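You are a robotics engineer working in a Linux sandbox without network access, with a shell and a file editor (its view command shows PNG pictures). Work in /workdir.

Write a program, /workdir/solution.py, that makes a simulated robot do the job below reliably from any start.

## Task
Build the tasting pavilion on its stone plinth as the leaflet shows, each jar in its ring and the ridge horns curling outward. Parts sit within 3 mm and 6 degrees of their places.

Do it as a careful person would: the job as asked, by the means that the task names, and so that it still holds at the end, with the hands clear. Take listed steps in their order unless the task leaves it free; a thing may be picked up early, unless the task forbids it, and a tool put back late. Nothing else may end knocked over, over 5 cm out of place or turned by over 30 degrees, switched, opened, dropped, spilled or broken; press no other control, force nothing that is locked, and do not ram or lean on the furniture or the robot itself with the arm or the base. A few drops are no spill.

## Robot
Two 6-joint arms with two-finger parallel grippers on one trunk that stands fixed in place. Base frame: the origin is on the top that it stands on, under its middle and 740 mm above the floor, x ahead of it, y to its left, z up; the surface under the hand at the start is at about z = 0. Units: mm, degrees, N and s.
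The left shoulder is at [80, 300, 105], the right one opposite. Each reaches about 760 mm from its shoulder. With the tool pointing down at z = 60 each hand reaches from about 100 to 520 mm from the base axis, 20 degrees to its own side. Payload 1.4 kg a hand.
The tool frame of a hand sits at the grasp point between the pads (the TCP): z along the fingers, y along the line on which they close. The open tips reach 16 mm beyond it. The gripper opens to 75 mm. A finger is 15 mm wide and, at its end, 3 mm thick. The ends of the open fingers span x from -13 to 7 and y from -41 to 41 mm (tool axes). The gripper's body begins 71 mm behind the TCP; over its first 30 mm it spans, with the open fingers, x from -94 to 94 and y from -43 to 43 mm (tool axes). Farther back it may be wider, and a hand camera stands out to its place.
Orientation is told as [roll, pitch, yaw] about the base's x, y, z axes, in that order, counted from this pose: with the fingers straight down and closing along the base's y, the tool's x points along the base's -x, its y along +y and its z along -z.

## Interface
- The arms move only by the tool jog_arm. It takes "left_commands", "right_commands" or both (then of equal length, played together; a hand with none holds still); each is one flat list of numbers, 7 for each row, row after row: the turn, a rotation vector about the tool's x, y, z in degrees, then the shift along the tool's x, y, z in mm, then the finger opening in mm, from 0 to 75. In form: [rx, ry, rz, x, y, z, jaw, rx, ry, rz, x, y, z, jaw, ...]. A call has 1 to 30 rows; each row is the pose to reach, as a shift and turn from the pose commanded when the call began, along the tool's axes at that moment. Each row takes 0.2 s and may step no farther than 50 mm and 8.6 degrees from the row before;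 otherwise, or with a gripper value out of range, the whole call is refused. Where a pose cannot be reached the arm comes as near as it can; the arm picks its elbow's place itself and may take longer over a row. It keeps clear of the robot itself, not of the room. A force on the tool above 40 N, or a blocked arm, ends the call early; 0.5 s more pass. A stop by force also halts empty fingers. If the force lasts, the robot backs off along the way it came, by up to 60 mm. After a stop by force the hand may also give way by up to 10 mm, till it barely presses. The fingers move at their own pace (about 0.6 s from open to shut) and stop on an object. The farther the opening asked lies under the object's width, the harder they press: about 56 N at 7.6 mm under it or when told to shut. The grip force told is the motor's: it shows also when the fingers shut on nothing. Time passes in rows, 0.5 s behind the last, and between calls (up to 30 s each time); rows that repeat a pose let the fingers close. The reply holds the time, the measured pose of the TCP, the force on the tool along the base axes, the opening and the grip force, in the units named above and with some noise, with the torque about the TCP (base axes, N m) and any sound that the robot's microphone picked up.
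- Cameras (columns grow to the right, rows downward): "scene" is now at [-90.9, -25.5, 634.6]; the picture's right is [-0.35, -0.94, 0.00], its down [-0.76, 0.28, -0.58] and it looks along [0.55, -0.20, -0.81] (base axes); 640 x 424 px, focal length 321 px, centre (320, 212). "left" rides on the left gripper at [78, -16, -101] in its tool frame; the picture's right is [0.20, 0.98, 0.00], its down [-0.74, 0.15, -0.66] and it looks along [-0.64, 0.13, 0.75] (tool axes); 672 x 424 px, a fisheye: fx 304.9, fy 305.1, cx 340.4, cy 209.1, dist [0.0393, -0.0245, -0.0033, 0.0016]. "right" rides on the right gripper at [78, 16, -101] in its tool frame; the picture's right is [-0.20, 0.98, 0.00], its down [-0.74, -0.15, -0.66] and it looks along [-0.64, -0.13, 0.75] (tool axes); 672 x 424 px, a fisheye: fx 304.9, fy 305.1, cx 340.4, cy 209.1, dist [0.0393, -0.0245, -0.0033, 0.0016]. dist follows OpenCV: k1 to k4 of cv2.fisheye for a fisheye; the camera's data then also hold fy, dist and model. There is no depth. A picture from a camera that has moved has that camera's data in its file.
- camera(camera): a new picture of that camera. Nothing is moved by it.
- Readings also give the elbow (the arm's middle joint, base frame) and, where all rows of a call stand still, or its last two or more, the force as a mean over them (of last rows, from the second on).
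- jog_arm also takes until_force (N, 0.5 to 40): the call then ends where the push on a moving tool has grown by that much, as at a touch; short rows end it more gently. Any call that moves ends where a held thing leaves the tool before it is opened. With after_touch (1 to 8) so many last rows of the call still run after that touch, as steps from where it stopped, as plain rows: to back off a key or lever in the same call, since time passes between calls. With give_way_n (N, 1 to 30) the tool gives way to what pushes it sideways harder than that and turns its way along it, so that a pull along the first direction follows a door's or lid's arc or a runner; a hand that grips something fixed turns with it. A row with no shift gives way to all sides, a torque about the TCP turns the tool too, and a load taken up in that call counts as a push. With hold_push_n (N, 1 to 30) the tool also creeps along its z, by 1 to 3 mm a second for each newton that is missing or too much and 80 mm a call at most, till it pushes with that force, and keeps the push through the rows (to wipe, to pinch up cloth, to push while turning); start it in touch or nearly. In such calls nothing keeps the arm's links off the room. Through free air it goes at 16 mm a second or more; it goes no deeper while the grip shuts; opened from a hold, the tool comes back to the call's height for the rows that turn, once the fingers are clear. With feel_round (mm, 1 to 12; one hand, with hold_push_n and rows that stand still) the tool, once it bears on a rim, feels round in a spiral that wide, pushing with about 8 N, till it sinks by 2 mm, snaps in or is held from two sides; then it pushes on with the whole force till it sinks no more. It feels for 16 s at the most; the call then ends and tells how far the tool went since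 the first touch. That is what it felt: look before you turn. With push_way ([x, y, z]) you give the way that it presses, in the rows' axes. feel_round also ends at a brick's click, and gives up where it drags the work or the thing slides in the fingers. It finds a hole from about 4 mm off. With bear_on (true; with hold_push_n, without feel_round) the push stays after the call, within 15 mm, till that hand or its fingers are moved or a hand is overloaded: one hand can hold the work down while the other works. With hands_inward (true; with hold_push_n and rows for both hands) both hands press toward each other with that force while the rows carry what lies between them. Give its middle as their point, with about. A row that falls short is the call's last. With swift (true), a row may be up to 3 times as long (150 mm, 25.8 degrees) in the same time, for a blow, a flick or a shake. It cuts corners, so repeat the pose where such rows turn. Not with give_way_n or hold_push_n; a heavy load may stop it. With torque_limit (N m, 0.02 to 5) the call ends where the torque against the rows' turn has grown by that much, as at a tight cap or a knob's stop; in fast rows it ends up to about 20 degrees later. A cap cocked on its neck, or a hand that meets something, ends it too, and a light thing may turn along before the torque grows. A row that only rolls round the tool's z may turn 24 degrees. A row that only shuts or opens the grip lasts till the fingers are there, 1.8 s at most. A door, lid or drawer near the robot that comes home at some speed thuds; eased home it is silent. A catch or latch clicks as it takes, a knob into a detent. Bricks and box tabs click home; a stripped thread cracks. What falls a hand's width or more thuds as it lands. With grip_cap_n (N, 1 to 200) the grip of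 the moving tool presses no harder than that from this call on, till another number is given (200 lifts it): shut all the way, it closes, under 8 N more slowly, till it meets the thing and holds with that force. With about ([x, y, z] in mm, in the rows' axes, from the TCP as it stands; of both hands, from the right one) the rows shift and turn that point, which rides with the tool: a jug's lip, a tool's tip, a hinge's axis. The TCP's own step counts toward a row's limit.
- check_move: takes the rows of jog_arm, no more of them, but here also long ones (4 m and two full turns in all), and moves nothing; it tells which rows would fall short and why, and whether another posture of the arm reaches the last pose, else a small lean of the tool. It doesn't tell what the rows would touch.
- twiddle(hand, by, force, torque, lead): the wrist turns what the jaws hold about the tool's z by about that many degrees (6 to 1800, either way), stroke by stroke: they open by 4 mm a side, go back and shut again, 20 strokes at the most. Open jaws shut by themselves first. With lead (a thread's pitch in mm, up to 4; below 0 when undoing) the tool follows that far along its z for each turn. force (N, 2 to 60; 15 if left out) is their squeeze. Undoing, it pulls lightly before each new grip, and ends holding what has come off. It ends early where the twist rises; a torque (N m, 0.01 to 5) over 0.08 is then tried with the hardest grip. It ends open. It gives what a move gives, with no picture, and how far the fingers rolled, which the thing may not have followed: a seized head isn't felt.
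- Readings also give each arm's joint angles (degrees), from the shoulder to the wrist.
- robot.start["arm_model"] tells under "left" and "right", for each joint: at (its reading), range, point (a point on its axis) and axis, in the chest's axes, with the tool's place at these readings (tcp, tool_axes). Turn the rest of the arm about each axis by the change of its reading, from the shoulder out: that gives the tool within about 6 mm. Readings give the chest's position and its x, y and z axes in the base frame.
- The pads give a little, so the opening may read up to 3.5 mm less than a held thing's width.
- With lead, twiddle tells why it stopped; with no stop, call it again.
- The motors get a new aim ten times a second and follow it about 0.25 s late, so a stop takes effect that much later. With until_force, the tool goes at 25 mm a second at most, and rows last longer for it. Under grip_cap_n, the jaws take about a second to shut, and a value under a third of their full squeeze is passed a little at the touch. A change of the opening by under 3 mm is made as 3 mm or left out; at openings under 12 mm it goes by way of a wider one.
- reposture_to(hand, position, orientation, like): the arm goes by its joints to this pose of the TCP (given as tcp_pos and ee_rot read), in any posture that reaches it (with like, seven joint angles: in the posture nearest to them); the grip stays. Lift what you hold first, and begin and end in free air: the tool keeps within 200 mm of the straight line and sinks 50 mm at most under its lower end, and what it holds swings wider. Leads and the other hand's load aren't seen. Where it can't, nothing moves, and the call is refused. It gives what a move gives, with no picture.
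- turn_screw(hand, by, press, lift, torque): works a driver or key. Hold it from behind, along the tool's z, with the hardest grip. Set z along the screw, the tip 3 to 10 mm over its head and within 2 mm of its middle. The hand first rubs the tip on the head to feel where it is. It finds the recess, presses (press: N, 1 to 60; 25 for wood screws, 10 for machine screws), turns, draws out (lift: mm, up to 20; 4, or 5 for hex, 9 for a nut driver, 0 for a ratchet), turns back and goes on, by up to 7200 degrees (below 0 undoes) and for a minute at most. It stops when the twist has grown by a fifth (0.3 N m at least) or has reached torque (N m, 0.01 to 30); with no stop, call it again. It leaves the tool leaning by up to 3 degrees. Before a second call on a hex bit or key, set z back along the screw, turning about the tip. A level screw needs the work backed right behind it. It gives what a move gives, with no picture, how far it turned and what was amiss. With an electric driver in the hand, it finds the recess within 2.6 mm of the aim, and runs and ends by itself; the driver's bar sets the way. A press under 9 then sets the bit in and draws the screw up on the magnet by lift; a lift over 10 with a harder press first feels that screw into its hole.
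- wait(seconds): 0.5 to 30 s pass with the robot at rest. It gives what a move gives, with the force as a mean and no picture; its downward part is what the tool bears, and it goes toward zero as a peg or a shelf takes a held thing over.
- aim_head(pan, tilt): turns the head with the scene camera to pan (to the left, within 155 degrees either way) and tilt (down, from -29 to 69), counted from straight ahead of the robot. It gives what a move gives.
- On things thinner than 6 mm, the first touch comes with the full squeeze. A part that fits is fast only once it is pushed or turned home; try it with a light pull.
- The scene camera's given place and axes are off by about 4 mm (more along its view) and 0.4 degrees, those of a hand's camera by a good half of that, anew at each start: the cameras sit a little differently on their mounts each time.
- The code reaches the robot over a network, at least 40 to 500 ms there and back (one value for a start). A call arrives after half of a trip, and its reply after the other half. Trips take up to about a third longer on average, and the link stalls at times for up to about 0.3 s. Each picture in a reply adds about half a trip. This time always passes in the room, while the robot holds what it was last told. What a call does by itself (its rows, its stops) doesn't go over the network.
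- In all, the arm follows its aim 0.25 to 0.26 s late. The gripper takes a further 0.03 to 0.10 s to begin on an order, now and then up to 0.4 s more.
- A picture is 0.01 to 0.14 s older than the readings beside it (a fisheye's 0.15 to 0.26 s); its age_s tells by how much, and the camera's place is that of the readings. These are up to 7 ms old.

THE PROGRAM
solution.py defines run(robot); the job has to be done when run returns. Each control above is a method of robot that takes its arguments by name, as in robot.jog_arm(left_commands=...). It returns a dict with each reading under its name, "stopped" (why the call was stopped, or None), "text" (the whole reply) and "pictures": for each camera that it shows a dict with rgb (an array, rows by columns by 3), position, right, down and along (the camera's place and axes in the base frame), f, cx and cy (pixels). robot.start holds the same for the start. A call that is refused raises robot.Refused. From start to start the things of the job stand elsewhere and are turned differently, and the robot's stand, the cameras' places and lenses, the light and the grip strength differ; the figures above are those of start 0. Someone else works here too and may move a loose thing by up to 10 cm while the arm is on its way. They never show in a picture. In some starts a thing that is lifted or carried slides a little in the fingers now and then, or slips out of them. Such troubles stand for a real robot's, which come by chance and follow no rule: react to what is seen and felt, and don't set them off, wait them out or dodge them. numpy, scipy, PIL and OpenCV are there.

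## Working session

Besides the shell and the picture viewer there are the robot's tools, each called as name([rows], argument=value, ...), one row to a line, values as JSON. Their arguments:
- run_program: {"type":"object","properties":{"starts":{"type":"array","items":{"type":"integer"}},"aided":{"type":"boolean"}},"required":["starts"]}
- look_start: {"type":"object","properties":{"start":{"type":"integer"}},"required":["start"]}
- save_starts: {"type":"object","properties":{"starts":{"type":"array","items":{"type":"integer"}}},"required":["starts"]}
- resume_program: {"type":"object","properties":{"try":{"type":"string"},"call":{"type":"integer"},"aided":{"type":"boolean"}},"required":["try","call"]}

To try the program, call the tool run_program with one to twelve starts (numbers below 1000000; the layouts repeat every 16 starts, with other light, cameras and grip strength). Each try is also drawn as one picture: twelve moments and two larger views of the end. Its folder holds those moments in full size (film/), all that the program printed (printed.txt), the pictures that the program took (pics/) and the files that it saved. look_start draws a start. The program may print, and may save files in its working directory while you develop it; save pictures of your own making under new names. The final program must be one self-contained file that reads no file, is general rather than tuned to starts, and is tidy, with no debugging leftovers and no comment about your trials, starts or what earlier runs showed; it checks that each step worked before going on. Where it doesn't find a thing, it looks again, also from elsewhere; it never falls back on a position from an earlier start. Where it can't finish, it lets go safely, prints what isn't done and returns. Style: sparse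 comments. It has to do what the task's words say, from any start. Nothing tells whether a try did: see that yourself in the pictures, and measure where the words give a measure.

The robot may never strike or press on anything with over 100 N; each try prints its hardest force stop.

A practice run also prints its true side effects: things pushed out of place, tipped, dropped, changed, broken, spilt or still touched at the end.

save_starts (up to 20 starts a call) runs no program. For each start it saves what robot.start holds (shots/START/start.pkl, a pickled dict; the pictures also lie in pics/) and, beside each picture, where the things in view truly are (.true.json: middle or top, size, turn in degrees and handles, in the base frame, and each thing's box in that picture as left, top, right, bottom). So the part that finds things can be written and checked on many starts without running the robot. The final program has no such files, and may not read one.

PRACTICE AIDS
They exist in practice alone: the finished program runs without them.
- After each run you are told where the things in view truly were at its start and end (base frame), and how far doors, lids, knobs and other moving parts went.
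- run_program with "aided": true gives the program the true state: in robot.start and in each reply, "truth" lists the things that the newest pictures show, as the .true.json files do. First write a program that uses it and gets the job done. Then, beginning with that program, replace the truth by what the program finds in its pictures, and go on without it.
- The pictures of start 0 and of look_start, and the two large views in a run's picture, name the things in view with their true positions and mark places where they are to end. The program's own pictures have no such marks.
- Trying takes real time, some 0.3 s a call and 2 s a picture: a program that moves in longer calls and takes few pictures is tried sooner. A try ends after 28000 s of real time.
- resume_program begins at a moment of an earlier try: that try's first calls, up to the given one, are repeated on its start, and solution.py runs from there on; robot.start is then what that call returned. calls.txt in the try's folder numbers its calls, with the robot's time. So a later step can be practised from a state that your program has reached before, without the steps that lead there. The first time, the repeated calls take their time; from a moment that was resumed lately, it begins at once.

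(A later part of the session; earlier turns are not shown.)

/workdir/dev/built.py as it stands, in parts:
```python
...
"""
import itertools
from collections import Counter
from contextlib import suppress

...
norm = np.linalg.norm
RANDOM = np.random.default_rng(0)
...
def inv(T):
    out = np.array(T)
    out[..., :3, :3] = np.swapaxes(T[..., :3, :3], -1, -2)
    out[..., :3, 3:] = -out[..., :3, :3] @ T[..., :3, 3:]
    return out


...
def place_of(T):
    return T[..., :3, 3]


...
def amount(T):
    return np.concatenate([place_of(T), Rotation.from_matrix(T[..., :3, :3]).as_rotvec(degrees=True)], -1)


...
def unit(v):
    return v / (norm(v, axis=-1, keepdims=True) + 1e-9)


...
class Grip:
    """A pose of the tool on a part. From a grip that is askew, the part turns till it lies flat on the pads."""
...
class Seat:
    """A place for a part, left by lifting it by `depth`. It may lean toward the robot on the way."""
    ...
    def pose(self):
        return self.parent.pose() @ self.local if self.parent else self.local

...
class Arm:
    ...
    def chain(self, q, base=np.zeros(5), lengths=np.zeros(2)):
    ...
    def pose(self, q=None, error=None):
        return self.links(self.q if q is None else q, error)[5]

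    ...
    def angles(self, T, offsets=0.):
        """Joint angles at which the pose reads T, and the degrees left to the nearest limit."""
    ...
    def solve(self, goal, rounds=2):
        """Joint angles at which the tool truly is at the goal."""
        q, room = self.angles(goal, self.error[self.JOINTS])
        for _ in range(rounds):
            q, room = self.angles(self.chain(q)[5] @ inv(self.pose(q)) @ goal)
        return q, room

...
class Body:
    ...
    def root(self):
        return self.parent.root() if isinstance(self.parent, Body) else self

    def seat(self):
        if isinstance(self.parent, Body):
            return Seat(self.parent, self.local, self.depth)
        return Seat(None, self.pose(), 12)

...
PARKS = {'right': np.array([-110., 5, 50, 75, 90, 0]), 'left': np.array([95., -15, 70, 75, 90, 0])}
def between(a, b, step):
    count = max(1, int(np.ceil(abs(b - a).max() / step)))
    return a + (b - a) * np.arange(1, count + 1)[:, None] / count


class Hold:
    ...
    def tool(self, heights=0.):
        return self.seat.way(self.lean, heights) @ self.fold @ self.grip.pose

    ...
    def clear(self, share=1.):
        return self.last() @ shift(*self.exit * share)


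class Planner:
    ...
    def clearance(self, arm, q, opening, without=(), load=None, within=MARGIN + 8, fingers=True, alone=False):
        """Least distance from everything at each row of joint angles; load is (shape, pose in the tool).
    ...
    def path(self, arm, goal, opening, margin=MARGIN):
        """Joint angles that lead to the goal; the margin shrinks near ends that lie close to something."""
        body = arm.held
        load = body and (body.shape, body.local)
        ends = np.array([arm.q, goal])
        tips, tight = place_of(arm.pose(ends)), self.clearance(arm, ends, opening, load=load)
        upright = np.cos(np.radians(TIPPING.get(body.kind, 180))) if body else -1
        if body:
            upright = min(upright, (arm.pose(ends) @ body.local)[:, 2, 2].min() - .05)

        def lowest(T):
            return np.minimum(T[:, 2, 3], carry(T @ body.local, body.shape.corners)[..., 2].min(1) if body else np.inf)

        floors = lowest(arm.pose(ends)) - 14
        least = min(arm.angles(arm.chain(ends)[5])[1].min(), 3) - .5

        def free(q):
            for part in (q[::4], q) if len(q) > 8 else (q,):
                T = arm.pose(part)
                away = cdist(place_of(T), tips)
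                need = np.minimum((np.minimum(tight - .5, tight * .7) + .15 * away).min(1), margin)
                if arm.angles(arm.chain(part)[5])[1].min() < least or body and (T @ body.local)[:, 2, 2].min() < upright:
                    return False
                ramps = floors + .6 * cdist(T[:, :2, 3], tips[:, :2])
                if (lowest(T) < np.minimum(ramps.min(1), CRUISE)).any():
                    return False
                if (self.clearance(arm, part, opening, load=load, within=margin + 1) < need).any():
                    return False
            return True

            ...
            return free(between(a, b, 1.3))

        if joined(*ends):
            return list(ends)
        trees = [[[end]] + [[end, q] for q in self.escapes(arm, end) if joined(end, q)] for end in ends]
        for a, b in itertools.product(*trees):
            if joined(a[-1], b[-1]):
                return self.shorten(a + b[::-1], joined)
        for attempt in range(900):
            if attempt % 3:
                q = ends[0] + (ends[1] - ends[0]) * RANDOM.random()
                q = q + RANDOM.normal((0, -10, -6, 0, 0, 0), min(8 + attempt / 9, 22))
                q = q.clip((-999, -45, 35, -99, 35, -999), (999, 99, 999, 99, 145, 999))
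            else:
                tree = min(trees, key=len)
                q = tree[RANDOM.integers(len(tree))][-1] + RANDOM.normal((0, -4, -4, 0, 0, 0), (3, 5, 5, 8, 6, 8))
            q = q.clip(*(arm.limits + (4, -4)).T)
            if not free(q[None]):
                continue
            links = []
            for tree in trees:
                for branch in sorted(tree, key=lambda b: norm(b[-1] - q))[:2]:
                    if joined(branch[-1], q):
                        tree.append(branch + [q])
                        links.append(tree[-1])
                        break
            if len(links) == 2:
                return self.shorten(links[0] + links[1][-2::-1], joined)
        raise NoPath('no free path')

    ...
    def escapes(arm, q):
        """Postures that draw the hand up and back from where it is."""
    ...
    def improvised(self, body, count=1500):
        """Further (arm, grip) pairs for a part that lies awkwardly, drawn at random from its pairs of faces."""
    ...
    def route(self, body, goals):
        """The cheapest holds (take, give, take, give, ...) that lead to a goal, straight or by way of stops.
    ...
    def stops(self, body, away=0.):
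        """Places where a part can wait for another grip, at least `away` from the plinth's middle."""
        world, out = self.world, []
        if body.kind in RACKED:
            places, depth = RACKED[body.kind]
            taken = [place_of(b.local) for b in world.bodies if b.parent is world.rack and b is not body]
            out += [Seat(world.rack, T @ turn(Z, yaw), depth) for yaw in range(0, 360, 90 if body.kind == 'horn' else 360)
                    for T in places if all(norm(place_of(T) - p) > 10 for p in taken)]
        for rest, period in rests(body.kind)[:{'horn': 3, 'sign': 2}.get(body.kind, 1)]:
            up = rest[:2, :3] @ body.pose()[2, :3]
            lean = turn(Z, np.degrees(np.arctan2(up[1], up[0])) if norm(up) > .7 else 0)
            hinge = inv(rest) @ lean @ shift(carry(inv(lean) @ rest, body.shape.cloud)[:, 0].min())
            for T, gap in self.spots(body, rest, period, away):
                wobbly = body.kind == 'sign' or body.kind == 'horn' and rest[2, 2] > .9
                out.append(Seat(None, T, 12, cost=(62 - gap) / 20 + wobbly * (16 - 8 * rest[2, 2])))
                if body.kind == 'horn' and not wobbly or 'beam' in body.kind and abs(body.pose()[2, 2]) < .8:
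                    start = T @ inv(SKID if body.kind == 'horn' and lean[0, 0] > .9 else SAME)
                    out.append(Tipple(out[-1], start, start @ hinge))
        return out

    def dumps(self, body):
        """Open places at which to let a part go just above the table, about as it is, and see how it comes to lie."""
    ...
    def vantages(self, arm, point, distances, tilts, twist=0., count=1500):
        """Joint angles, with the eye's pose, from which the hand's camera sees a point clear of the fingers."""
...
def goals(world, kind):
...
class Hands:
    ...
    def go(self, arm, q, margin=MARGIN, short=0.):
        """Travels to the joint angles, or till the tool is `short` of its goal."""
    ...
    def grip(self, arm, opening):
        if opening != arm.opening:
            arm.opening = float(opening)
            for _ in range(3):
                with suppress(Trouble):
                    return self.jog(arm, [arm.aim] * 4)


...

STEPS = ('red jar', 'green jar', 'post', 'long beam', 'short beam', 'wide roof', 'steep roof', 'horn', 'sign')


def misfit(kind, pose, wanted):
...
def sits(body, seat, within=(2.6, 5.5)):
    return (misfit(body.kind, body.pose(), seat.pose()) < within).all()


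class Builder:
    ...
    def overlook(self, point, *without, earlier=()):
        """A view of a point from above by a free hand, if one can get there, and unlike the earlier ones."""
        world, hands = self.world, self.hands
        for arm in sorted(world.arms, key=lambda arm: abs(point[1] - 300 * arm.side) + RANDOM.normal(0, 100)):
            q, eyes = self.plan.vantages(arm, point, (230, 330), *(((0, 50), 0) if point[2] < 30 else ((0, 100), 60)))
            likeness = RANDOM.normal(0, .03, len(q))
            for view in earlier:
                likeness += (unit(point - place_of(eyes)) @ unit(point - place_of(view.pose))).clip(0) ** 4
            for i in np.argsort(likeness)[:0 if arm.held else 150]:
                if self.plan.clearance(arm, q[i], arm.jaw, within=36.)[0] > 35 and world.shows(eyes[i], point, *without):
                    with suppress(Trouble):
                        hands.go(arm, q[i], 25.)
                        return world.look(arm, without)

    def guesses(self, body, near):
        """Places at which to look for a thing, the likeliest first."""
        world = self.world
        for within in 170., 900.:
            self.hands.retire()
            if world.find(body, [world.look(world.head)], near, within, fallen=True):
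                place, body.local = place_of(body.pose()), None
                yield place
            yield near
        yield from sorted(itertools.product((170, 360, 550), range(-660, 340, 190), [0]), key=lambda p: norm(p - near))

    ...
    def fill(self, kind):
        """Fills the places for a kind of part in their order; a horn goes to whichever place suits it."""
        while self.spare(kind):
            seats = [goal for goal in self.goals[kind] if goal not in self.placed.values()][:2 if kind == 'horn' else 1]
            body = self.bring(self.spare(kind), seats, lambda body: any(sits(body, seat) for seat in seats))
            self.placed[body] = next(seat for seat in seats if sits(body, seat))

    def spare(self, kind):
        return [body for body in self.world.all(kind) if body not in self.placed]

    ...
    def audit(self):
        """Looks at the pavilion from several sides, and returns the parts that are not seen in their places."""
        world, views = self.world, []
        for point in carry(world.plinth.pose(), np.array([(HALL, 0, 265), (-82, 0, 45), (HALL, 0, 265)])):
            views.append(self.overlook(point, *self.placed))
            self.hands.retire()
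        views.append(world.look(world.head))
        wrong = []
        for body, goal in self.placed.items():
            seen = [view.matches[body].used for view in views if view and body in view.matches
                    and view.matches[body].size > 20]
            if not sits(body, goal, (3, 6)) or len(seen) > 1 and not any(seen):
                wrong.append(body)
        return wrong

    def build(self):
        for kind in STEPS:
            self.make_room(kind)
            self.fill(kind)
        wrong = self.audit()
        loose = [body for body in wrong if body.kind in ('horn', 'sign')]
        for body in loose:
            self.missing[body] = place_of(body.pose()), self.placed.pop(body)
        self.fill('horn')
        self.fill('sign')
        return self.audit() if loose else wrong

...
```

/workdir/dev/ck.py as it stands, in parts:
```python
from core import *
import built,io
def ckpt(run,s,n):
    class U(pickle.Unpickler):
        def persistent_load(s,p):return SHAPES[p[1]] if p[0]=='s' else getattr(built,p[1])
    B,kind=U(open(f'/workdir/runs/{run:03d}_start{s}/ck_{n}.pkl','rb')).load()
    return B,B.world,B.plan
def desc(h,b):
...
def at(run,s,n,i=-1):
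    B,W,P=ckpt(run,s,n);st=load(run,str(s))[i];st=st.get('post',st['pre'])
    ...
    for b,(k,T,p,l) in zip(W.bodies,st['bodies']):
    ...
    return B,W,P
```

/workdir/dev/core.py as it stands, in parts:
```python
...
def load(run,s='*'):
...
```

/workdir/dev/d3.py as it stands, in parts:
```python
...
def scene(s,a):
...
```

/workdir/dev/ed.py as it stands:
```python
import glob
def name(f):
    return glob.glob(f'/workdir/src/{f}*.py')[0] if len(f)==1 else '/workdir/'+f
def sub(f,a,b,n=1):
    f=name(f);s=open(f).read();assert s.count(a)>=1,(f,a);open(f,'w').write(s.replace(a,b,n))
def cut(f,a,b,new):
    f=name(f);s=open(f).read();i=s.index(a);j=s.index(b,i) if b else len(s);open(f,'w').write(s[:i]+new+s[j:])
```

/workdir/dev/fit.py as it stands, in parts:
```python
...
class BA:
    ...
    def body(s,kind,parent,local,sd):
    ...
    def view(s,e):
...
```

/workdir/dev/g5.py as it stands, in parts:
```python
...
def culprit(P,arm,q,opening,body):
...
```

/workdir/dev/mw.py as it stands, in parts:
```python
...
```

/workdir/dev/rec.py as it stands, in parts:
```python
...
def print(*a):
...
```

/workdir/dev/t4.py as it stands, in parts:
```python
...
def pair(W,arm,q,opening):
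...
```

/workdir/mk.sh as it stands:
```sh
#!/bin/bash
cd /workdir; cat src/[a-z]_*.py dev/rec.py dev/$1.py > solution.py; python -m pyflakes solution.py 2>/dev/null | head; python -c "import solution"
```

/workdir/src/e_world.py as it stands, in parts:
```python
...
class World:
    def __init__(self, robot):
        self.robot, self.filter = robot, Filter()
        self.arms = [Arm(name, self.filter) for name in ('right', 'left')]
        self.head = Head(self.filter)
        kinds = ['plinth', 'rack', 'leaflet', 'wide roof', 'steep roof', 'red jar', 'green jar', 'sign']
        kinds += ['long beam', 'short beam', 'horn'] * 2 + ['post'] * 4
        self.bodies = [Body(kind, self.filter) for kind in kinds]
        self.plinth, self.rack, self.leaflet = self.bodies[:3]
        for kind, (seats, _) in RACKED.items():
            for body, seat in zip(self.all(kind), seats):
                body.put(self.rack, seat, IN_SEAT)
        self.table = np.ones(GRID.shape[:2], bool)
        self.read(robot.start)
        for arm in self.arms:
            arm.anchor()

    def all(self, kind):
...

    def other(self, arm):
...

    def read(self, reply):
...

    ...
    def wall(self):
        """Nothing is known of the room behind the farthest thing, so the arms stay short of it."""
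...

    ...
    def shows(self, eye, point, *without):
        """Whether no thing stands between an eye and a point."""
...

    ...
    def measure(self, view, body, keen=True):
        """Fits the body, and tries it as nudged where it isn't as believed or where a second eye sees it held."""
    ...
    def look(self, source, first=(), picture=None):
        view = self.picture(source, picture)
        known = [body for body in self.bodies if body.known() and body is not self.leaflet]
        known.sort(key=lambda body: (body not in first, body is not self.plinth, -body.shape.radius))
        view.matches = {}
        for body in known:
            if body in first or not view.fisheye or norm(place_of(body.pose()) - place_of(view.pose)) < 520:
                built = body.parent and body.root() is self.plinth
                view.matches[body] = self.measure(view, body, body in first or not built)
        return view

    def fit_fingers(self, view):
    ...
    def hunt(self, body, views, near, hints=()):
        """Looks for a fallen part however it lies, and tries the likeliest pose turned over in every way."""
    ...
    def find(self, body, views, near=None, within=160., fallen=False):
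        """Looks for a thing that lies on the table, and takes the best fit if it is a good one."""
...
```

```bash
cd /workdir; ls runs/021_start67; cat runs/021_start67/printed.txt | tail -5; tail -12 runs/021_start67/story.txt | cut -c1-200; tail -3 runs/021_start67/calls.txt; echo; awk '/^== sign/{f=1} f' runs/021_start13/story.txt | grep -v "  off \|scene $\|look\|find" | cut -c1-150 | head -24
```

```text
calls.txt
ck_115.pkl
ck_189.pkl
ck_261.pkl
ck_296.pkl
ck_331.pkl
ck_40.pkl
ck_80.pkl
film
film.png
pics
printed.txt
solution.py
story.txt
    look 117 n332 scene 
  route r35:1@[340.  33.] r35:7l6@[ 319. -301.]
    look 118 n334 right long(162,0.77,0.92,2.7)
    look 119 n336 right long(161,0.71,0.94,1.8)
    look 120 n338 right long(164,0.72,0.95,1.1)
      off h0.0: side 0.50 up -0.92
      off h0.0: side 2.68 up 18.34
    look 121 n342 right long(114,0.70,0.93,2.6)
  took long beam 17.0 in hand [-0.53 -0.12 -2.52  0.42  0.11 -0.02]
DROP long beam [337.68  31.72  61.65]
the long beam has slipped from the fingers
    look 122 n347 right 
348 696.9 s jog_arm
349 701.3 s jog_arm
350 701.7 s camera

== sign n916 t2148 real2798
  route l24:2@[231.  83.] l24:5l23@[ 225. -301.]
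  took sign 4.0 in hand [-0.05 -0.02  1.43  0.03  0.26  0.07]
DROP sign [233.01  68.63  74.12]
the sign has slipped from the fingers
  hunt sign 5 (array([224.17,  63.11,  22.5 ]), array([ 0.92,  0.13, -0.38]))
  route l*:8@[224.  63.] l*:21@[374. 136.] l25:19@[374. 136.] l25:4l23@[ 224. -301.]
the fingers missed the sign; trying again
  route l*:8@[224.  63.] l*:25@[134. 184.] r19:20@[134. 184.] r19:6l23@[ 224. -301.]
the sign is not where it was; trying again
  hunt sign 5 (array([213.99,  64.92,  18.1 ]), array([-0.95, -0.08, -0.31]))
  route l*:12@[214.  64.] l*:25@[380. 175.] l25:19@[380. 175.] l25:4l23@[ 224. -301.]
the fingers missed the sign; trying again
  hunt sign 5 (array([226.03,  57.91,  13.6 ]), array([-0.98, -0.02, -0.22]))
no way to bring the sign; trying again
no way to bring the sign; trying again
no way to move the sign; trying again
  hunt sign 5 (array([225.66,  57.42,  13.  ]), array([-0.98, -0.02, -0.21]))
no way to move the sign; trying again
no way to move the sign; trying again
no way to move the sign; trying again
  hunt sign 5 (array([225.33,  57.31,  13.27]), array([-0.98, -0.02, -0.21]))
no way to move the sign; trying again
no way to move the sign; trying again
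```

```bash
cd /workdir && free -m; dmesg 2>/dev/null | tail -5; cat /sys/fs/cgroup/memory.events 2>/dev/null; ls -la --time-style=full-iso runs/021_start67/story.txt runs/021_start67/printed.txt; ls runs/021_start67/pics | tail -3; cd dev; cat > t6.py <<'E'
from ck import *
import resource
rss=lambda:resource.getrusage(0).ru_maxrss//1024
B,W,P=ckpt(21,67,331);print(rss())
f=sorted(glob.glob('../runs/021_start67/pics/*scene.png'))[-1];p=json.load(open(f[:-3]+'json'));p['rgb']=cv2.imread(f)[...,::-1].copy();print(f,list(p))
b=W.all('long beam');b=min(b,key=lambda b:norm(place_of(b.pose())-(340,33,0)));was=b.local;b.local=None
t=time.time();v=W.look(W.head,picture=p);print(time.time()-t,rss())
print(W.find(b,[v],np.array([337,31,60.]),170.,fallen=True),rss())
h=W.all('horn')[0];P.improvised(h);print('imp',rss());S=P.stops(h);print('stops',rss());P.dumps(h);print('dumps',rss())
for k in 'post','wide roof','red jar','horn':
    h=W.all(k)[0];S=P.stops(h)+P.dumps(h);print(k,'stops',rss());P.route(h,S);print('route',rss())
E
python t6.py
```

```text
               total        used        free      shared  buff/cache   available
Mem:            3984         294        3761          13         106        3690
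Swap:              0           0           0
-rw-r--r-- 1 agent agent     0 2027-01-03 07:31:28.468401322 +0000 runs/021_start67/printed.txt
-rw-r--r-- 1 agent agent 11882 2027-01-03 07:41:32.690362320 +0000 runs/021_start67/story.txt
386_right.png
389_scene.json
389_scene.png
86
../runs/021_start67/pics/389_scene.png ['position', 'right', 'down', 'along', 'f', 'cx', 'cy', 'age_s', 'rgb']
0.33040404319763184 144
True 161
imp 229
stops 229
dumps 229
post stops 229
route 241
wide roof stops 248
route 248
red jar stops 248
route 268
horn stops 268
route 268
```

```bash
cd /workdir/dev && cat > t7.py <<'E'
from ck import *
import resource,gc
rss=lambda:resource.getrusage(0).ru_maxrss//1024
B,W,P=ckpt(21,67,331)
f='../runs/021_start67/pics/389_scene.png';p=json.load(open(f[:-3]+'json'));p['rgb']=cv2.imread(f)[...,::-1].copy()
for k in range(90):
    v=W.look(W.head,picture=p)
    if k%15==0:print(rss(),end=' ')
vs=[W.look(W.head,picture=p) for _ in range(5)];b=W.all('long beam')[0]
W.hunt(b,vs,np.array([337,31,10.]));print('hunt',rss())
E
python t7.py; sed -n '/^class Match/,/^class Evidence/p' ../src/d_vision.py | grep -n "view\b" | head -20
```

```text
144 557 761 968 1052 1100 hunt 1100
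2:    """Fits a shape, believed at the pose T with covariance S, to the edges in a view."""
4:    def __init__(self, view, shape, T, S, blockers):
5:        self.view, self.shape, self.T, self.S, self.blockers = view, shape, T, S, blockers
14:        self.edges, self.rim, skin = self.view.visible(self.shape, self.pose(), self.blockers)
21:        u, slopes = self.view.slopes(T, shape.edge[i])
30:        view, root, tries = self.view, np.linalg.cholesky(self.S), np.zeros((1, 6))
43:                return at[..., 1].clip(0, view.rgb.shape[0] - 1), at[..., 0].clip(0, view.rgb.shape[1] - 1)
47:            score = view.edge_maps(blur)[(direction, *lookup(u[some], slopes[some]))].mean(1) * (1 + blur / 3)
51:                score += view.colour_map(name)[lookup(*view.slopes(self.pose(), points))].sum(1) / len(skin) * .5
66:            offset, sure = self.view.edge_offsets(u + normal * (swell * self.rim)[:, None], normal, sigma)
76:        u, seen = self.view.project(carry(self.pose(), points)), np.zeros(len(names))
78:            seen[names == name] = sample(self.view.colour_map(name), u[names == name])
79:        facing = (unit(place_of(inv(self.pose()) @ self.view.pose) - points) * self.shape.facing[self.skin]).sum(1)
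```

```bash
cd /workdir/dev && python - <<'E'
from ed import *
sub('d','self.view, self.shape, self.T, self.S, self.blockers = view, shape, T, S, blockers','self.view, self.shape, self.T, self.S, self.blockers = weakref.proxy(view), shape, T, S, blockers')
sub('a','import itertools\n','import itertools\nimport weakref\n')
E
python t7.py; cat > st.sh <<'E'
#!/bin/bash
# st.sh RUNDIR: compact story of steps with trouble
python - "$@" <<'P'
import re,sys
for r in sys.argv[1:]:
  t=open(f'/workdir/runs/{r}/story.txt').read();print('#',r)
  for blk in t.split('== ')[1:]:
    L=blk.split('\n');o=[];bad=False
    for l in L[1:]:
        if l.startswith('  route'):
            if ' - ' not in l or bad:o.append(re.sub(r'@\[.*?\]','',l[8:]).replace('- r','r').replace('- l','l').replace(':-0',':0'))
        elif l.startswith('  took'):o.append('T')
        elif l.startswith('  put'):o.append('P')
        elif l.startswith('DROP'):o.append('DROP');bad=True
        elif l.startswith('  hunt'):
            n=[float(x) for x in re.findall(r'-?\d+\.\d*',l)];o.append('hunt(%.0f,%.0f,%.0f|%.1f %.1f %.1f)'%tuple(n) if n else 'hunt-')
        elif l.endswith('again') or 'slipped' in l and 'DROP' not in o[-1:]:o.append('<'+re.sub(r'the (long |short |wide |steep |red |green )?\w+ ','',l.split(';')[0],1)[:22]+'>');bad=True
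        elif 'NOTE' in l and 'thud' not in l:o.append(l.strip()[:90])
    if bad:print(' '.join(L[0].split()[:-2]),' '.join(o).replace('-0.0','0').replace('0.0','0')[:900])
P
E
chmod +x st.sh; ./st.sh 021_start{7,21,22,24} 2>/dev/null;  ./st.sh 021_start13 2>/dev/null | grep -v "^sign"
```

```text
144 201 201 201 201 201 hunt 406
# 021_start7
post n113 r8:0 r8:0 T DROP hunt- hunt(302,-66,18|-1.0 0 0.1) r25:10 r25:7 r22:6 r22:5 T r*:2 r22:6 r22:5 P r18:6 r18:5 T r*:0 P
short beam n407 r20:1 r20:1 T DROP hunt(438,-95,-1|0 0 1.0) r23:4 r23:2 T r*:0 P
wide roof n516 r4:0 r4:0 T DROP r5:0 r5:0 T r*:0 P
horn n624 r12:4 r12:3 T DROP hunt(241,15,27|0 -0.8 -0.6) r*:5 r*:9l45 r29:3 r29:3 T r*:5l45 r29:3 r29:3 P r29:4 r29:4 T r*:1 P
horn n726 r11:5 r11:4 T DROP hunt(251,-100,3|0.9 0 0.4) r25:7 r25:11 r5:0 r5:0 r12:5 r12:3 <is not where it was> hunt(331,-139,4|1.0 0 0) l*:5 l*:5 l25:9 l25:15 r10:12 r10:5 T l*:1 l25:8 l25:15 r10:12 r10:5 P l26:7 l26:8 r5:0 r5:0 r12:5 r12:3 T l*:2 r5:0 r5:0 r12:5 r12:3 P r4:1 r4:1 r12:5 r12:3 T r*:0 r12:5 r12:3 P r10:4 r10:5 T r*:2 P
sign n919 l25:2 l25:4l23 T DROP hunt(249,109,10|0 0 1.0) l24:2 l24:5l23 T l*:3l23 P
# 021_start21
post n113 r8:-1 r8:-1 T DROP hunt(184,19,11|0 0 1.0) r2:0 r2:0 T r*:-1 P
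long beam n291 r28:0 r28:5l6 T DROP hunt(359,97,0|0 0 1.0) r29:1 r29:5l6 T r*:4l6 P
long beam n363 l31:3 l31:3 <no free path> l23:4 l23:3 <no free path> l14:4 l14:4 <no free path> hunt(473,167,0|0 0 1.0) l22:3 l22:6l4 T l*:3l4 P
short beam n460 l22:5 l22:2 r20:0 r20:1 <is not where it was> l19:1 l19:0 r20:0 r20:1 T l*:0 r20:0 r20:1 P r21:1 r21:1 T r*:0 P
steep roof n574 r9:1 r9:0 r2:0 r2:1 T DROP hunt- hunt- hunt- hunt- hunt(495,-316,0|0 0 1.0) r10:2 r10:1 r2:1 r2:1 T r*:0 r2:0 r2:1 P r1:0 r1:1 T r*:1 P
horn n670 r9:7 r9:4 NOTE 682 jog_arm stopped in row 10 (right hand): the held thing left the tool; the command <stopped in row 10 (rig> <has slipped from the f> r1:-1 r1:1 r12:4 r12:3 T DROP hunt(135,33,10|0 0 1.0) l4:1 l4:1 r12:4 r12:3 T l*:0 r12:4 r12:3 P r13:5 r13:3 T r*:0 P
horn n806 r1:-1 r1:1 l15:6 l15:8l6 T DROP hunt(153,28,15|0 -1.0 0) l*:8 l*:11l45 l28:6 l28:6 T l*:5l45 l28:9 l28:6 <slid in the fingers> l*:13 P hunt(327,177,4|-1.0 0 0) l24:4 l24:3 r21:9 r21:8 l15:4 l15:8l6 T l*:11 r20:13 r20:7 l15:5 l15:8l6 P r20:20 r20:8 l15:5 l15:8l6 NOTE 919 jog_arm None ["right hand out of reach, approached as far as the arm can: row 4 ( <fell short> l24:9 l24:4 r21:9 r21:8 l15:4 l15:8l6 T l*:6 r21:9 r21:8 l15:4 l15:8l6 P r21:9 r21:9 l15:4 l15:8l6 T r*:1 l15:4 l15:8l6 P l15:6 l15:9l6 T l*:10l6 <slid in the fingers> l*:2 r5:-1 r5:4l45 r29:3 r29:4 <did not go in> l*:9l6 <did not go in> l*:7 P r5:-1 r5:4l45 r29:3 r29:4 T r*:4l45 r29:3 r29:4 P r29:4 r29:5 T r*:1 P
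sign n1145 r22:2 r22:2l23 T DROP hunt(203,130,11|0 0 1.0) r22:1 r22:3l23 T r*:2l23 P
# 021_start22
red jar n44 l5:2 l5:2 NOTE 52 jog_arm None ['left hand out of reach, approached as far as the arm can: row 8 (ro <fell short> r0:3 r0:2 T r*:0 P
post n124 r8:0 r8:-1 T DROP hunt(282,34,10|0 0 1.0) r2:0 r2:0 T r*:-1 P
long beam n303 r29:1 r29:6l6 T DROP hunt(341,135,-0|0 0 1.0) r28:1 r28:7l6 T r*:6l6 P
wide roof n490 r5:1 r5:1 T DROP r2:0 r2:2 T r*:2 P
horn n591 r11:10 r11:3 <no free path> r11:12 r11:5 T DROP hunt(167,45,5|1.0 0 0) l28:7 l28:6 T l*:2 P
horn n660 l7:1 l7:4 r12:10 r12:3 T DROP hunt(242,-1,10|0 0 1.0) l6:0 l6:3 r12:9 r12:3 T l*:-1 r11:11 r11:3 P l5:-1 l5:1 r12:9 r12:3 T l*:1 r12:9 r12:3 P r12:10 r12:4 T r*:0 P
sign n801 r22:0 r22:2l23 T DROP hunt(159,115,21|0.9 0.1 -0.4) <no way to bring the si> <no way to bring the si> r*:12 r*:25 r28:19 r28:6l23 T r*:17 r18:20 r18:7l23 NOTE 854 jog_arm stopped in row 4 (right hand): the held thing left the tool; the commande <stopped in row 4 (righ> <has slipped from the f> hunt(135,-75,3|1.0 0 0) <no way to bring the si> l*:4 l*:22 l26:20 l26:5l23 T l*:17 r26:20 r26:7l23 P r18:5 r18:7l23 T r*:4l23 <no free path> r*:6l23 <no free path> r*:8l23 <no free path> r*:15 P r21:1 r21:3l23 T r*:3l23 P
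# 021_start24
green jar n79 r2:-1 r2:0 <is not where it was> r2:-1 r2:0 T r*:0 P
post n116 r8:-1 r8:-1 T DROP hunt(232,6,11|0 0 1.0) r2:0 r2:0 T r*:-1 P
post n186 r8:-1 r8:0 T DROP hunt(260,59,10|0 0 1.0) r2:0 r2:0 T r*:0 P
short beam n416 r21:2 r21:1 T DROP hunt(445,47,-0|0 0 1.0) r20:1 r20:0 T r*:0 P
horn n629 r8:5 r8:6l3 T DROP hunt(226,104,27|0 -0.8 -0.6) r*:6 r*:9l45 r24:3 r24:3 T r*:4l45 r24:3 r24:3 P r24:4 r24:4 T r*:0 P
horn n726 r1:-1 r1:1 r18:5 r18:5 T DROP hunt(185,25,10|0 0 1.0) r0:0 r0:2 r18:5 r18:5 T r*:1 r18:4 r18:5 P r18:6 r18:6 T r*:2 P
sign n835 r23:0 r23:4l23 T DROP hunt(258,167,10|0 0 1.0) l22:1 l22:4l23 T l*:4l23 P
# 021_start13
post n108 r8:0 r8:0 T DROP hunt(281,-57,10|0 0 1.0) r2:1 r2:0 T r*:0 P
long beam n300 r52:2 r52:9l6 T DROP hunt(143,40,0|0 0 1.0) r53:3 r53:10l6 <is not where it was> r53:3 r53:10l6 T r*:6l6 P
wide roof n560 r5:0 r5:1 T DROP r4:0 r4:1 T r*:1 P
horn n662 r12:7 r12:3 T DROP hunt(230,-58,28|0 -0.8 -0.7) l5:0 l5:0 r11:4 r11:4 T DROP hunt(237,-31,15|-1.0 0 0) r*:6 r*:9l45 r24:3 r24:3 T r*:4l45 r29:3 r29:3 P r29:4 r29:4 T r*:1 <did not go home> r*:2 P
horn n822 r*:8 r*:8 r24:3 r24:3 <missed the horn> <no way to bring the ho> r*:7 r*:7 r24:4 r24:3 <is not where it was> hunt(210,-63,13|-1.0 0 0) r*:7 r*:4 r24:3 r24:3 T r*:0 r24:3 r24:3 P r24:4 r24:4 T r*:1 P
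```

```bash
cd /workdir/dev && awk '/^== steep/{f=1} f' ../runs/021_start21/story.txt | sed -n 9,32p | cut -c1-110; tail -6 ../runs/021_start7/story.txt | sed 's/ [a-z ]*!(0,0.00,0.00,0.0)//g' | cut -c1-260; python - <<'E'
from ck import *
L=load(21,'7')
for i in range(len(L)-12,len(L)):
    st=L[i].get('post',L[i]['pre']);b={k:(T,l) for k,T,p,l in st['bodies']}
    print(i,L[i]['cam'],amount(b['wide roof'][1]).round(1),amount(b['steep roof'][1])[:3].round(1))
E
```

```text
    look 209 n586 right stee(256,0.61,0.97,1.1)
  took steep roof 15.5 in hand [ 0.81  0.1  -0.48  0.18  0.54  0.03]
DROP steep roof [ 496.05 -315.17   56.12]
the steep roof has slipped from the fingers
    look 210 n591 right 
    look 211 n594 scene 
  find steep roof False
    look 212 n595 scene 
  hunt steep roof 2 False
    look 213 n596 scene 
  find steep roof False
    look 214 n597 scene 
  hunt steep roof 2 False
    look 215 n598 scene 
  hunt steep roof 2 False
    look 216 n599 scene 
  hunt steep roof 2 False
    look 217 n602 right 
  find steep roof [ 494.65 -315.71    0.      0.      0.    152.12]
    look 218 n605 right 
  find steep roof [ 494.79 -315.64    0.01   -0.      0.    152.06]
    look 219 n607 right 
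  find steep roof [ 496.42 -316.04   -0.01   -0.01   -0.    152.05]
    look 220 n609 scene 
    look 335 n989 left wide(190,0.73,0.92,3.3) long(28,0.52,0.95,0.8) long!(6,0.77,1.00,1.3) stee(134,0.69,0.97,2.6) post(39,0.70,0.92,1.2) sign(37,0.77,0.38,0.6) horn(19,0.75,0.70,1.1) horn(25,0.75,0.75,0.9)
    look 336 n994 left wide(153,0.72,0.61,1.9) long(48,0.59,0.96,1.3) long(61,0.67,0.67,1.4) shor!(18,0.56,0.09,0.3) shor(69,0.50,0.75,0.6) stee(79,0.69,0.80,0.8) post(28,0.55,0.92,1.0) post(78,0.73,0.88,1.5) post(57,0.75,0.84,0.7) post(85,0.58,0.95,1.5) sign!
    look 337 n999 left wide(311,0.60,0.99,2.8) long(38,0.50,0.93,2.0) shor!(23,0.42,0.86,2.2) stee(114,0.70,0.87,1.7) post!(1,0.00,0.00,0.0) horn!(5,0.00,0.00,0.0) horn(25,0.74,0.67,0.7)
    look 338 n1002 scene wide!(126,0.76,0.98,6.3)
Not seen in place: wide roof, steep roof
DONE 1002 2442.7 3003 ['Not seen in place: wide roof, steep roof']
327 left [  13.    -0.   137.8   -0.    -0.3 -179.6] [-0.2  0.6 49.1]
328 left [  13.    -0.   137.8   -0.    -0.3 -179.6] [-0.1  0.6 49.1]
329 left [  12.9   -0.   137.8   -0.1   -0.3 -179.6] [-0.2  0.6 49.1]
330 scene [  12.9   -0.   137.8   -0.1   -0.3 -179.6] [-0.2  0.6 49.1]
331 left [  12.9   -0.   137.8   -0.1   -0.3 -179.6] [-0.2  0.6 49.1]
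332 left [  12.9   -0.   137.8   -0.    -0.3 -179.6] [-0.2  0.6 49.1]
333 left [  12.9   -0.1  137.8   -0.    -0.3 -179.5] [-0.2  0.5 49. ]
334 scene [  12.9   -0.1  137.8   -0.    -0.3 -179.5] [-0.2  0.5 49. ]
335 left [  12.9   -0.1  137.8   -0.    -0.3 -179.5] [-0.2  0.5 49.1]
336 left [  12.9   -0.1  137.8   -0.    -0.3 -179.5] [-0.2  0.5 49.1]
337 left [ 11.2   1.7 134.1  -1.8  -1.7 178.3] [-1.9  0.5 51.3]
338 scene [ 11.7   1.4 134.5  -1.6  -1.5 178.5] [-2.3  1.3 51.9]
```

```bash
cd /workdir/dev && python - <<'E'
from ed import *
sub('e','''                built = body.parent and body.root() is self.plinth
                view.matches[body] = self.measure(view, body, body in first or not built)
''','''                built = body.parent and body.root() is self.plinth
                firm = built and (body not in first or any(other.parent is body for other in known))
                view.matches[body] = self.measure(view, body, not firm)
''')
sub('c','return Seat(None, self.pose(), 12)',"return Seat(None, self.pose(), 20 if self.kind == 'post' else 12)")
E
cat > t8.py <<'E'
from ck import *
B,W,P=at(21,21,574,212)
for point in (496,-315,10),(420,-200,10),(200,-150,10),(600,-600,10),(130,-300,10):
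  point=np.array(point,float)
  for arm in W.arms:
    for args in ((230,330),(0,50),0),((230,420),(0,70),30):
        q,eyes=P.vantages(arm,point,*args);c=P.clearance(arm,q,arm.jaw,within=36.);s=np.array([W.shows(e,point) for e in eyes[c>35]])
        print(point[:2] if args[2]==0 else '',arm.name[0],len(q),(c>35).sum(),s.sum(),end=' | ')
  print()
E
python t8.py
```

```text
[ 496. -315.] r 487 65 65 |  r 343 41 41 | [ 496. -315.] l 20 0 0.0 |  l 122 0 0.0 | 
[ 420. -200.] r 557 0 0.0 |  r 331 9 1 | [ 420. -200.] l 181 5 5 |  l 239 30 19 | 
[ 200. -150.] r 257 25 25 |  r 94 9 9 | [ 200. -150.] l 366 59 57 |  l 318 78 71 | 
[ 600. -600.] r 169 132 132 |  r 239 104 104 | [ 600. -600.] l 0 0 0.0 |  l 0 0 0.0 | 
[ 130. -300.] r 0 0 0.0 |  r 0 0 0.0 | [ 130. -300.] l 209 26 26 |  l 285 22 22 | 
```

```bash
cd /workdir/dev && python - <<'E'
from ed import *
cut('h','            q, eyes = self.plan.vantages(arm, point, (230, 330)','    def guesses','''            q, eyes = self.plan.vantages(arm, point, (230, 420), *(((0, 65), 20) if point[2] < 30 else ((0, 100), 60)))
            free = self.plan.clearance(arm, q, arm.jaw, within=36.) > (np.inf if arm.held else 35)
            q, eyes, sights = q[free], eyes[free], point - place_of(eyes[free])
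            worth = RANDOM.normal(0, .05, len(q)) - norm(sights, axis=1) / 300
            for view in earlier:
                worth -= (unit(sights) @ unit(point - place_of(view.pose))).clip(0) ** 4
            for i in itertools.islice((i for i in np.argsort(-worth) if world.shows(eyes[i], point, *without)), 4):
                with suppress(Trouble):
                    hands.go(arm, q[i], 25.)
                    return world.look(arm, without)

''')
sub('h',"if not sits(body, goal, (3, 6)) or len(seen) > 1 and not any(seen):","if body.kind in LAST and not sits(body, goal, (3, 6)) or len(seen) > 1 and not any(seen):")
sub('h',"if body.kind in ('horn', 'sign')]","if body.kind in LAST]")
sub('h',"""        self.fill('horn')
        self.fill('sign')
""","""        for kind in LAST:
            self.fill(kind)
""")
sub('h',"'horn', 'sign')\n","'horn', 'sign')\nLAST = STEPS[-2:]\n")
sub('f',"wobbly * (16 - 8 * rest[2, 2])","wobbly * (14 - 8 * rest[2, 2])")
E
awk '/^== sign/{f=1} f' ../runs/021_start22/story.txt | grep -n "no free path" -B3 | cut -c1-150 | head -8; awk '/^== long beam n363/{f=1} f' ../runs/021_start21/story.txt | head -5 | cut -c1-150; awk '/^== long beam n300/{f=1} f' ../runs/021_start13/story.txt | grep -B5 -A3 -m1 "not where" | cut -c1-150; grep -h "NOTE 682" -B7 ../runs/021_start21/story.txt | cut -c1-200
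```

```text
83-    look 316 n910 right sign(98,0.58,0.63,1.6) shor!(74,0.40,0.46,2.2)
84-  took sign 4.1 in hand [-1.62  0.03  0.42  0.05  0.12 -0.26]
85-  route - r*:4l23@[ 225. -198.]
86:no free path; trying again
87-  route - r*:6l23@[ 225. -198.]
88:no free path; trying again
89-  route - r*:8l23@[ 225. -198.]
90:no free path; trying again
== long beam n363 t722 real1434
    look 131 n364 scene 
  route l31:3@[473. 167.] l31:3@[ 276. -201.]
no free path; trying again
    look 132 n365 scene 
  hunt long beam 5 (array([143.03,  39.93,   0.07]), array([0.02, 0.  , 1.  ]))
    look 118 n336 scene 
  route r53:3@[143.  40.] r53:10l6@[ 367. -302.]
    look 119 n340 right long(45,0.77,0.94,0.8)
    look 120 n342 right long!(119,0.02,0.00,0.2)
the long beam is not where it was; trying again
    look 121 n343 right 
  find long beam [105.48 121.81  -0.    -0.     0.   157.47]
    look 122 n344 scene 
== horn n670 t1407 real2074
    look 242 n671 scene 
  route r9:7@[150.  78.] r9:4@[ 324. -224.]
    look 243 n674 right rack(199,0.69,0.94,1.6) horn!(0,0.00,0.00,0.0) post!(57,0.42,0.96,0.9)
    look 244 n676 right rack(541,0.65,0.93,2.0) horn(50,0.64,0.87,1.1)
    look 245 n678 right rack(544,0.63,0.90,2.2) horn(50,0.70,0.79,1.6)
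      off h0.0: side 0.79 up -0.01
   NOTE 682 jog_arm stopped in row 10 (right hand): the held thing left the tool; the commanded pose is now the measured one ["right joints allow a turn about the tool's z of: [0.0, -40.0]", 'stopped 
```

```bash
cd /workdir/dev && cat > t9.py <<'E'
from ck import *
import t4,g5
B,W,P=at(21,21,363,131);L=W.arms[1];b=B.spare('long beam')[0]
h=P.route(b,B.goals['long beam'][1:])[0];q,room=L.solve(h.clear());print(desc(h,b),q,room,h.exit,g5.culprit(P,L,q,h.grip.opening,None),W.wall(),amount(W.leaflet.pose()))
for e in P.escapes(L,q):print(e,g5.culprit(P,L,e,34.,None),P.clearance(L,between(q,e,1.3),34.).round())
print(L.q,P.clearance(L,L.q,34.))
for k in range(3):
    t=time.time()
    try:print(len(P.path(L,q,34.)),time.time()-t)
    except NoPath:print('no',time.time()-t)
B,W,P=at(21,22,801,316);R=W.arms[0];b=W.all('sign')[0];R.held=b;b.grip=Grip(inv(b.local),5,19)
h=P.route(b,B.goals['sign'])[1];q,room=R.solve(h.tool(h.seat.depth+13))
for x in R.q,q:
    print(x,g5.culprit(P,R,x,5.,b),t4.pair(W,R,x,5.)[:3])
    for e in P.escapes(R,x):print('  ',e,P.clearance(R,between(x,e,2),5.,load=(b.shape,b.local)).round())
E
python t9.py | sed 's/  */ /g; s/\. / /g'
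```

```text
l31:3@[473 167.] [ -0.05 30.86 84.93 61.47 134.78 80.85] 26.52569872882004 [ -0 -0 -54.] 24.0(fore-greenjar) 766.0591002710271 [666 69 0 0 0 -0.97]
[ -0.02 29.65 77.59 70.04 134.78 80.88] 24.0(fore-greenjar) [24 24 24 24 24 24 24.]
[ 0.1 16.33 83.13 62.81 135.02 80.9 ] 24.0(fore-greenjar) [24 24 24 24 24 24 24 24 24 24 24 24.]
[ 4.37 30.49 74.59 76.48 134.96 86.99] 24.0(fore-greenjar) [24 24 24 24 24 24 24 24 24 24 24 24.]
[ 3.54 11.1 95.61 53.71 136.44 85.31] 24.0(fore-greenjar) [24 24 24 24 24 24 24 24 24 24 24 24 24 24 24 24.]
[ 95.51 -15.1 69.62 75.18 89.94 0.2 ] [24.]
2 0.043586015701293945
2 0.042714834213256836
2 0.041219472885131836
[ 66.2 49.18 49.64 76.6 132.38 79.01] 24.0(fore-greenjar) (np.float64(102.6), 'upper', 'mast')
 [ 66.13 52.35 34.61 84 132.37 78.91] [24 24 24 24 24 24 24 24.]
 [ 65.8 35.69 50.51 74.29 131.65 79.03] [24 24 24 24 24 24 24.]
 [ 69.87 54.39 28.9 84 132.78 84.04] [24 24 24 24 24 24 24 24 24 24 24.]
 [ 68.54 26.88 70.44 60.67 132.69 82.62] [24 24 24 24 24 24 24 24 24 24 24 24.]
[-23.34 -25.19 152.56 59.83 40.16 57.53] 7.1(hand-wideroof) (np.float64(12.0), 'hand', 'col')
 [-23.23 -28.87 144.84 71.14 40.16 57.68] [ 4 3 -0 -1 -3 -5.]
 [-22.57 -39.8 132.33 79.04 40.88 58.41] [ 3 -3 -8 -10 -14 -8 -7 3 7 5 1.]
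 [-37.28 -22.29 141.06 83.57 42.74 37.16] [5 6 6 4 5 5 3 4 2 3 5 6.]
 [-34.97 -40.51 136.79 84 38.83 39.6 ] [ 5 2 -0 -1 -5 -8 -6 -2 5 6 13 17 13.]
```

```bash
cd /workdir/dev && cat > t9.py <<'E'
from ck import *
import t4,g5
B,W,P=at(21,21,363,131);R=W.arms[0];x=R.q
print(x,R.jaw,g5.culprit(P,R,x,34.,None),t4.pair(W,R,x,5.)[:3],R.angles(R.chain(x)[5])[1],place_of(R.pose()))
for e in P.escapes(R,x):print('  ',e,P.clearance(R,between(x,e,1.3),34.).round())
def tr(R,q,o):
  for k in range(4):
    t=time.time()
    try:print(len(P.path(R,q,o)),round(time.time()-t,1),end='; ')
    except NoPath:print('no',round(time.time()-t,1),end='; ')
  print()
tr(R,PARKS['right'],34.)
B,W,P=at(21,22,801,316);R=W.arms[0];b=W.all('sign')[0];R.held=b;b.grip=Grip(inv(b.local),5,19)
h=P.route(b,B.goals['sign'])[1];q,room=R.solve(h.tool(h.seat.depth+13));tr(R,q,4.)
E
python t9.py | sed 's/  */ /g; s/\. / /g'; grep -c "no free path" ../runs/0{17,18,20,21}*/story.txt | grep -v ":0"
```

```text
[ 0.88 8.47 89.59 82.08 62.29 -92.57] 33.7 8.7(handF-longbeam) (np.float64(160.8), 'neck', 'upper') 5.92338232656391 [ 371.32 -260.51 149.9 ]
 [ 0.87 10.13 78.42 84 62.29 -92.58] [ 5 1 -1 3 7 10 13 17 21.]
 [ 0.94 1.77 72.65 84 62.46 -92.51] [ 5 2 8 12 15 20 24 24 24 24 24 24 24 24.]
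 [ -2.94 11.83 72.83 84 62.35 -96.88] [ 4 -1 -2 -1 1 6 12 18 24 24 24 24 24.]
 [ -2.21 -6.2 85.49 82.42 61.47 -95.88] [ 8 8 8 15 19 22 24 24 24 24 24 24.]
no 13.1; no 14.5; 3 7.3; no 13.9; 
no 7.5; no 7.1; no 8.1; no 7.6; 
../runs/017_start35/story.txt:1
../runs/018_start51/story.txt:9
../runs/020_start16/story.txt:3
../runs/021_start21/story.txt:3
../runs/021_start22/story.txt:4
```

```bash
cd /workdir/dev && python - <<'E'
from ed import *
sub('f',"tight * .7) + .15 * away)","tight * .7) + slope * away)")
sub('f',"        floors = lowest(arm.pose(ends)) - 14\n","        floors, slope = lowest(arm.pose(ends)) - 14, .15\n")
cut('f',"        for attempt in range(900):","            if not free(q[None]):","""        for attempt in range(900):
            slope = .15 / (1 + attempt // 150)
            if attempt % 2:
                q = ends[0] + (ends[1] - ends[0]) * RANDOM.random()
                q = q + RANDOM.normal((0, -10, -6, 0, 0, 0), min(8 + attempt / 9, 22))
                q = q.clip((-999, -45, 35, -99, 35, -999), (999, 99, 999, 99, 145, 999)).clip(*limits)
            else:
                tree = min(trees, key=len)
                branch = tree[-1 if attempt % 8 else RANDOM.integers(len(tree))]
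                steps = RANDOM.normal(0, (2, 3, 3, 5, 5, 6), (24, 6)) * RANDOM.uniform(.3, 1.5)
                q = (branch[-1] + steps).clip(*limits)
                roomy = self.clearance(arm, q, opening, load=load, within=margin + 15)
                q = q[np.argmax(roomy + arm.pose(q)[:, 2, 3] / 20 + norm(q - branch[0], axis=1) / 10)]
""")
sub('f',"        ends = np.array([arm.q, goal])\n","        ends, limits = np.array([arm.q, goal]), (arm.limits + (4, -4)).T\n")
E
python t9.py | tail -2;  grep -m1 -B4 "no free path" ../runs/020_start16/story.txt | cut -c1-130;  grep -m1 -B3 "no free path" ../runs/018_start51/story.txt | cut -c1-130
```

```text
4 3.9; 3 4.1; 4 2.1; 3 3.9; 
no 23.8; no 21.0; no 19.7; no 23.6; 
    look 108 n302 scene 
== long beam n302 t596 real583
    look 109 n303 scene 
  route r31:2@[408.   6.] r31:7l6@[ 279. -303.]
no free path; trying again
== long beam n318 t619 real611
    look 113 n319 scene 
  route l24:0@[173. 194.] l24:0@[300.  80.] r46:4@[300.  80.] r46:10l6@[ 224. -297.]
no free path; trying again
```

```bash
cd /workdir && ./mk.sh full; rm -rf runs/0[01]*/pics runs/021*/pics
```

```text
(no output)
```

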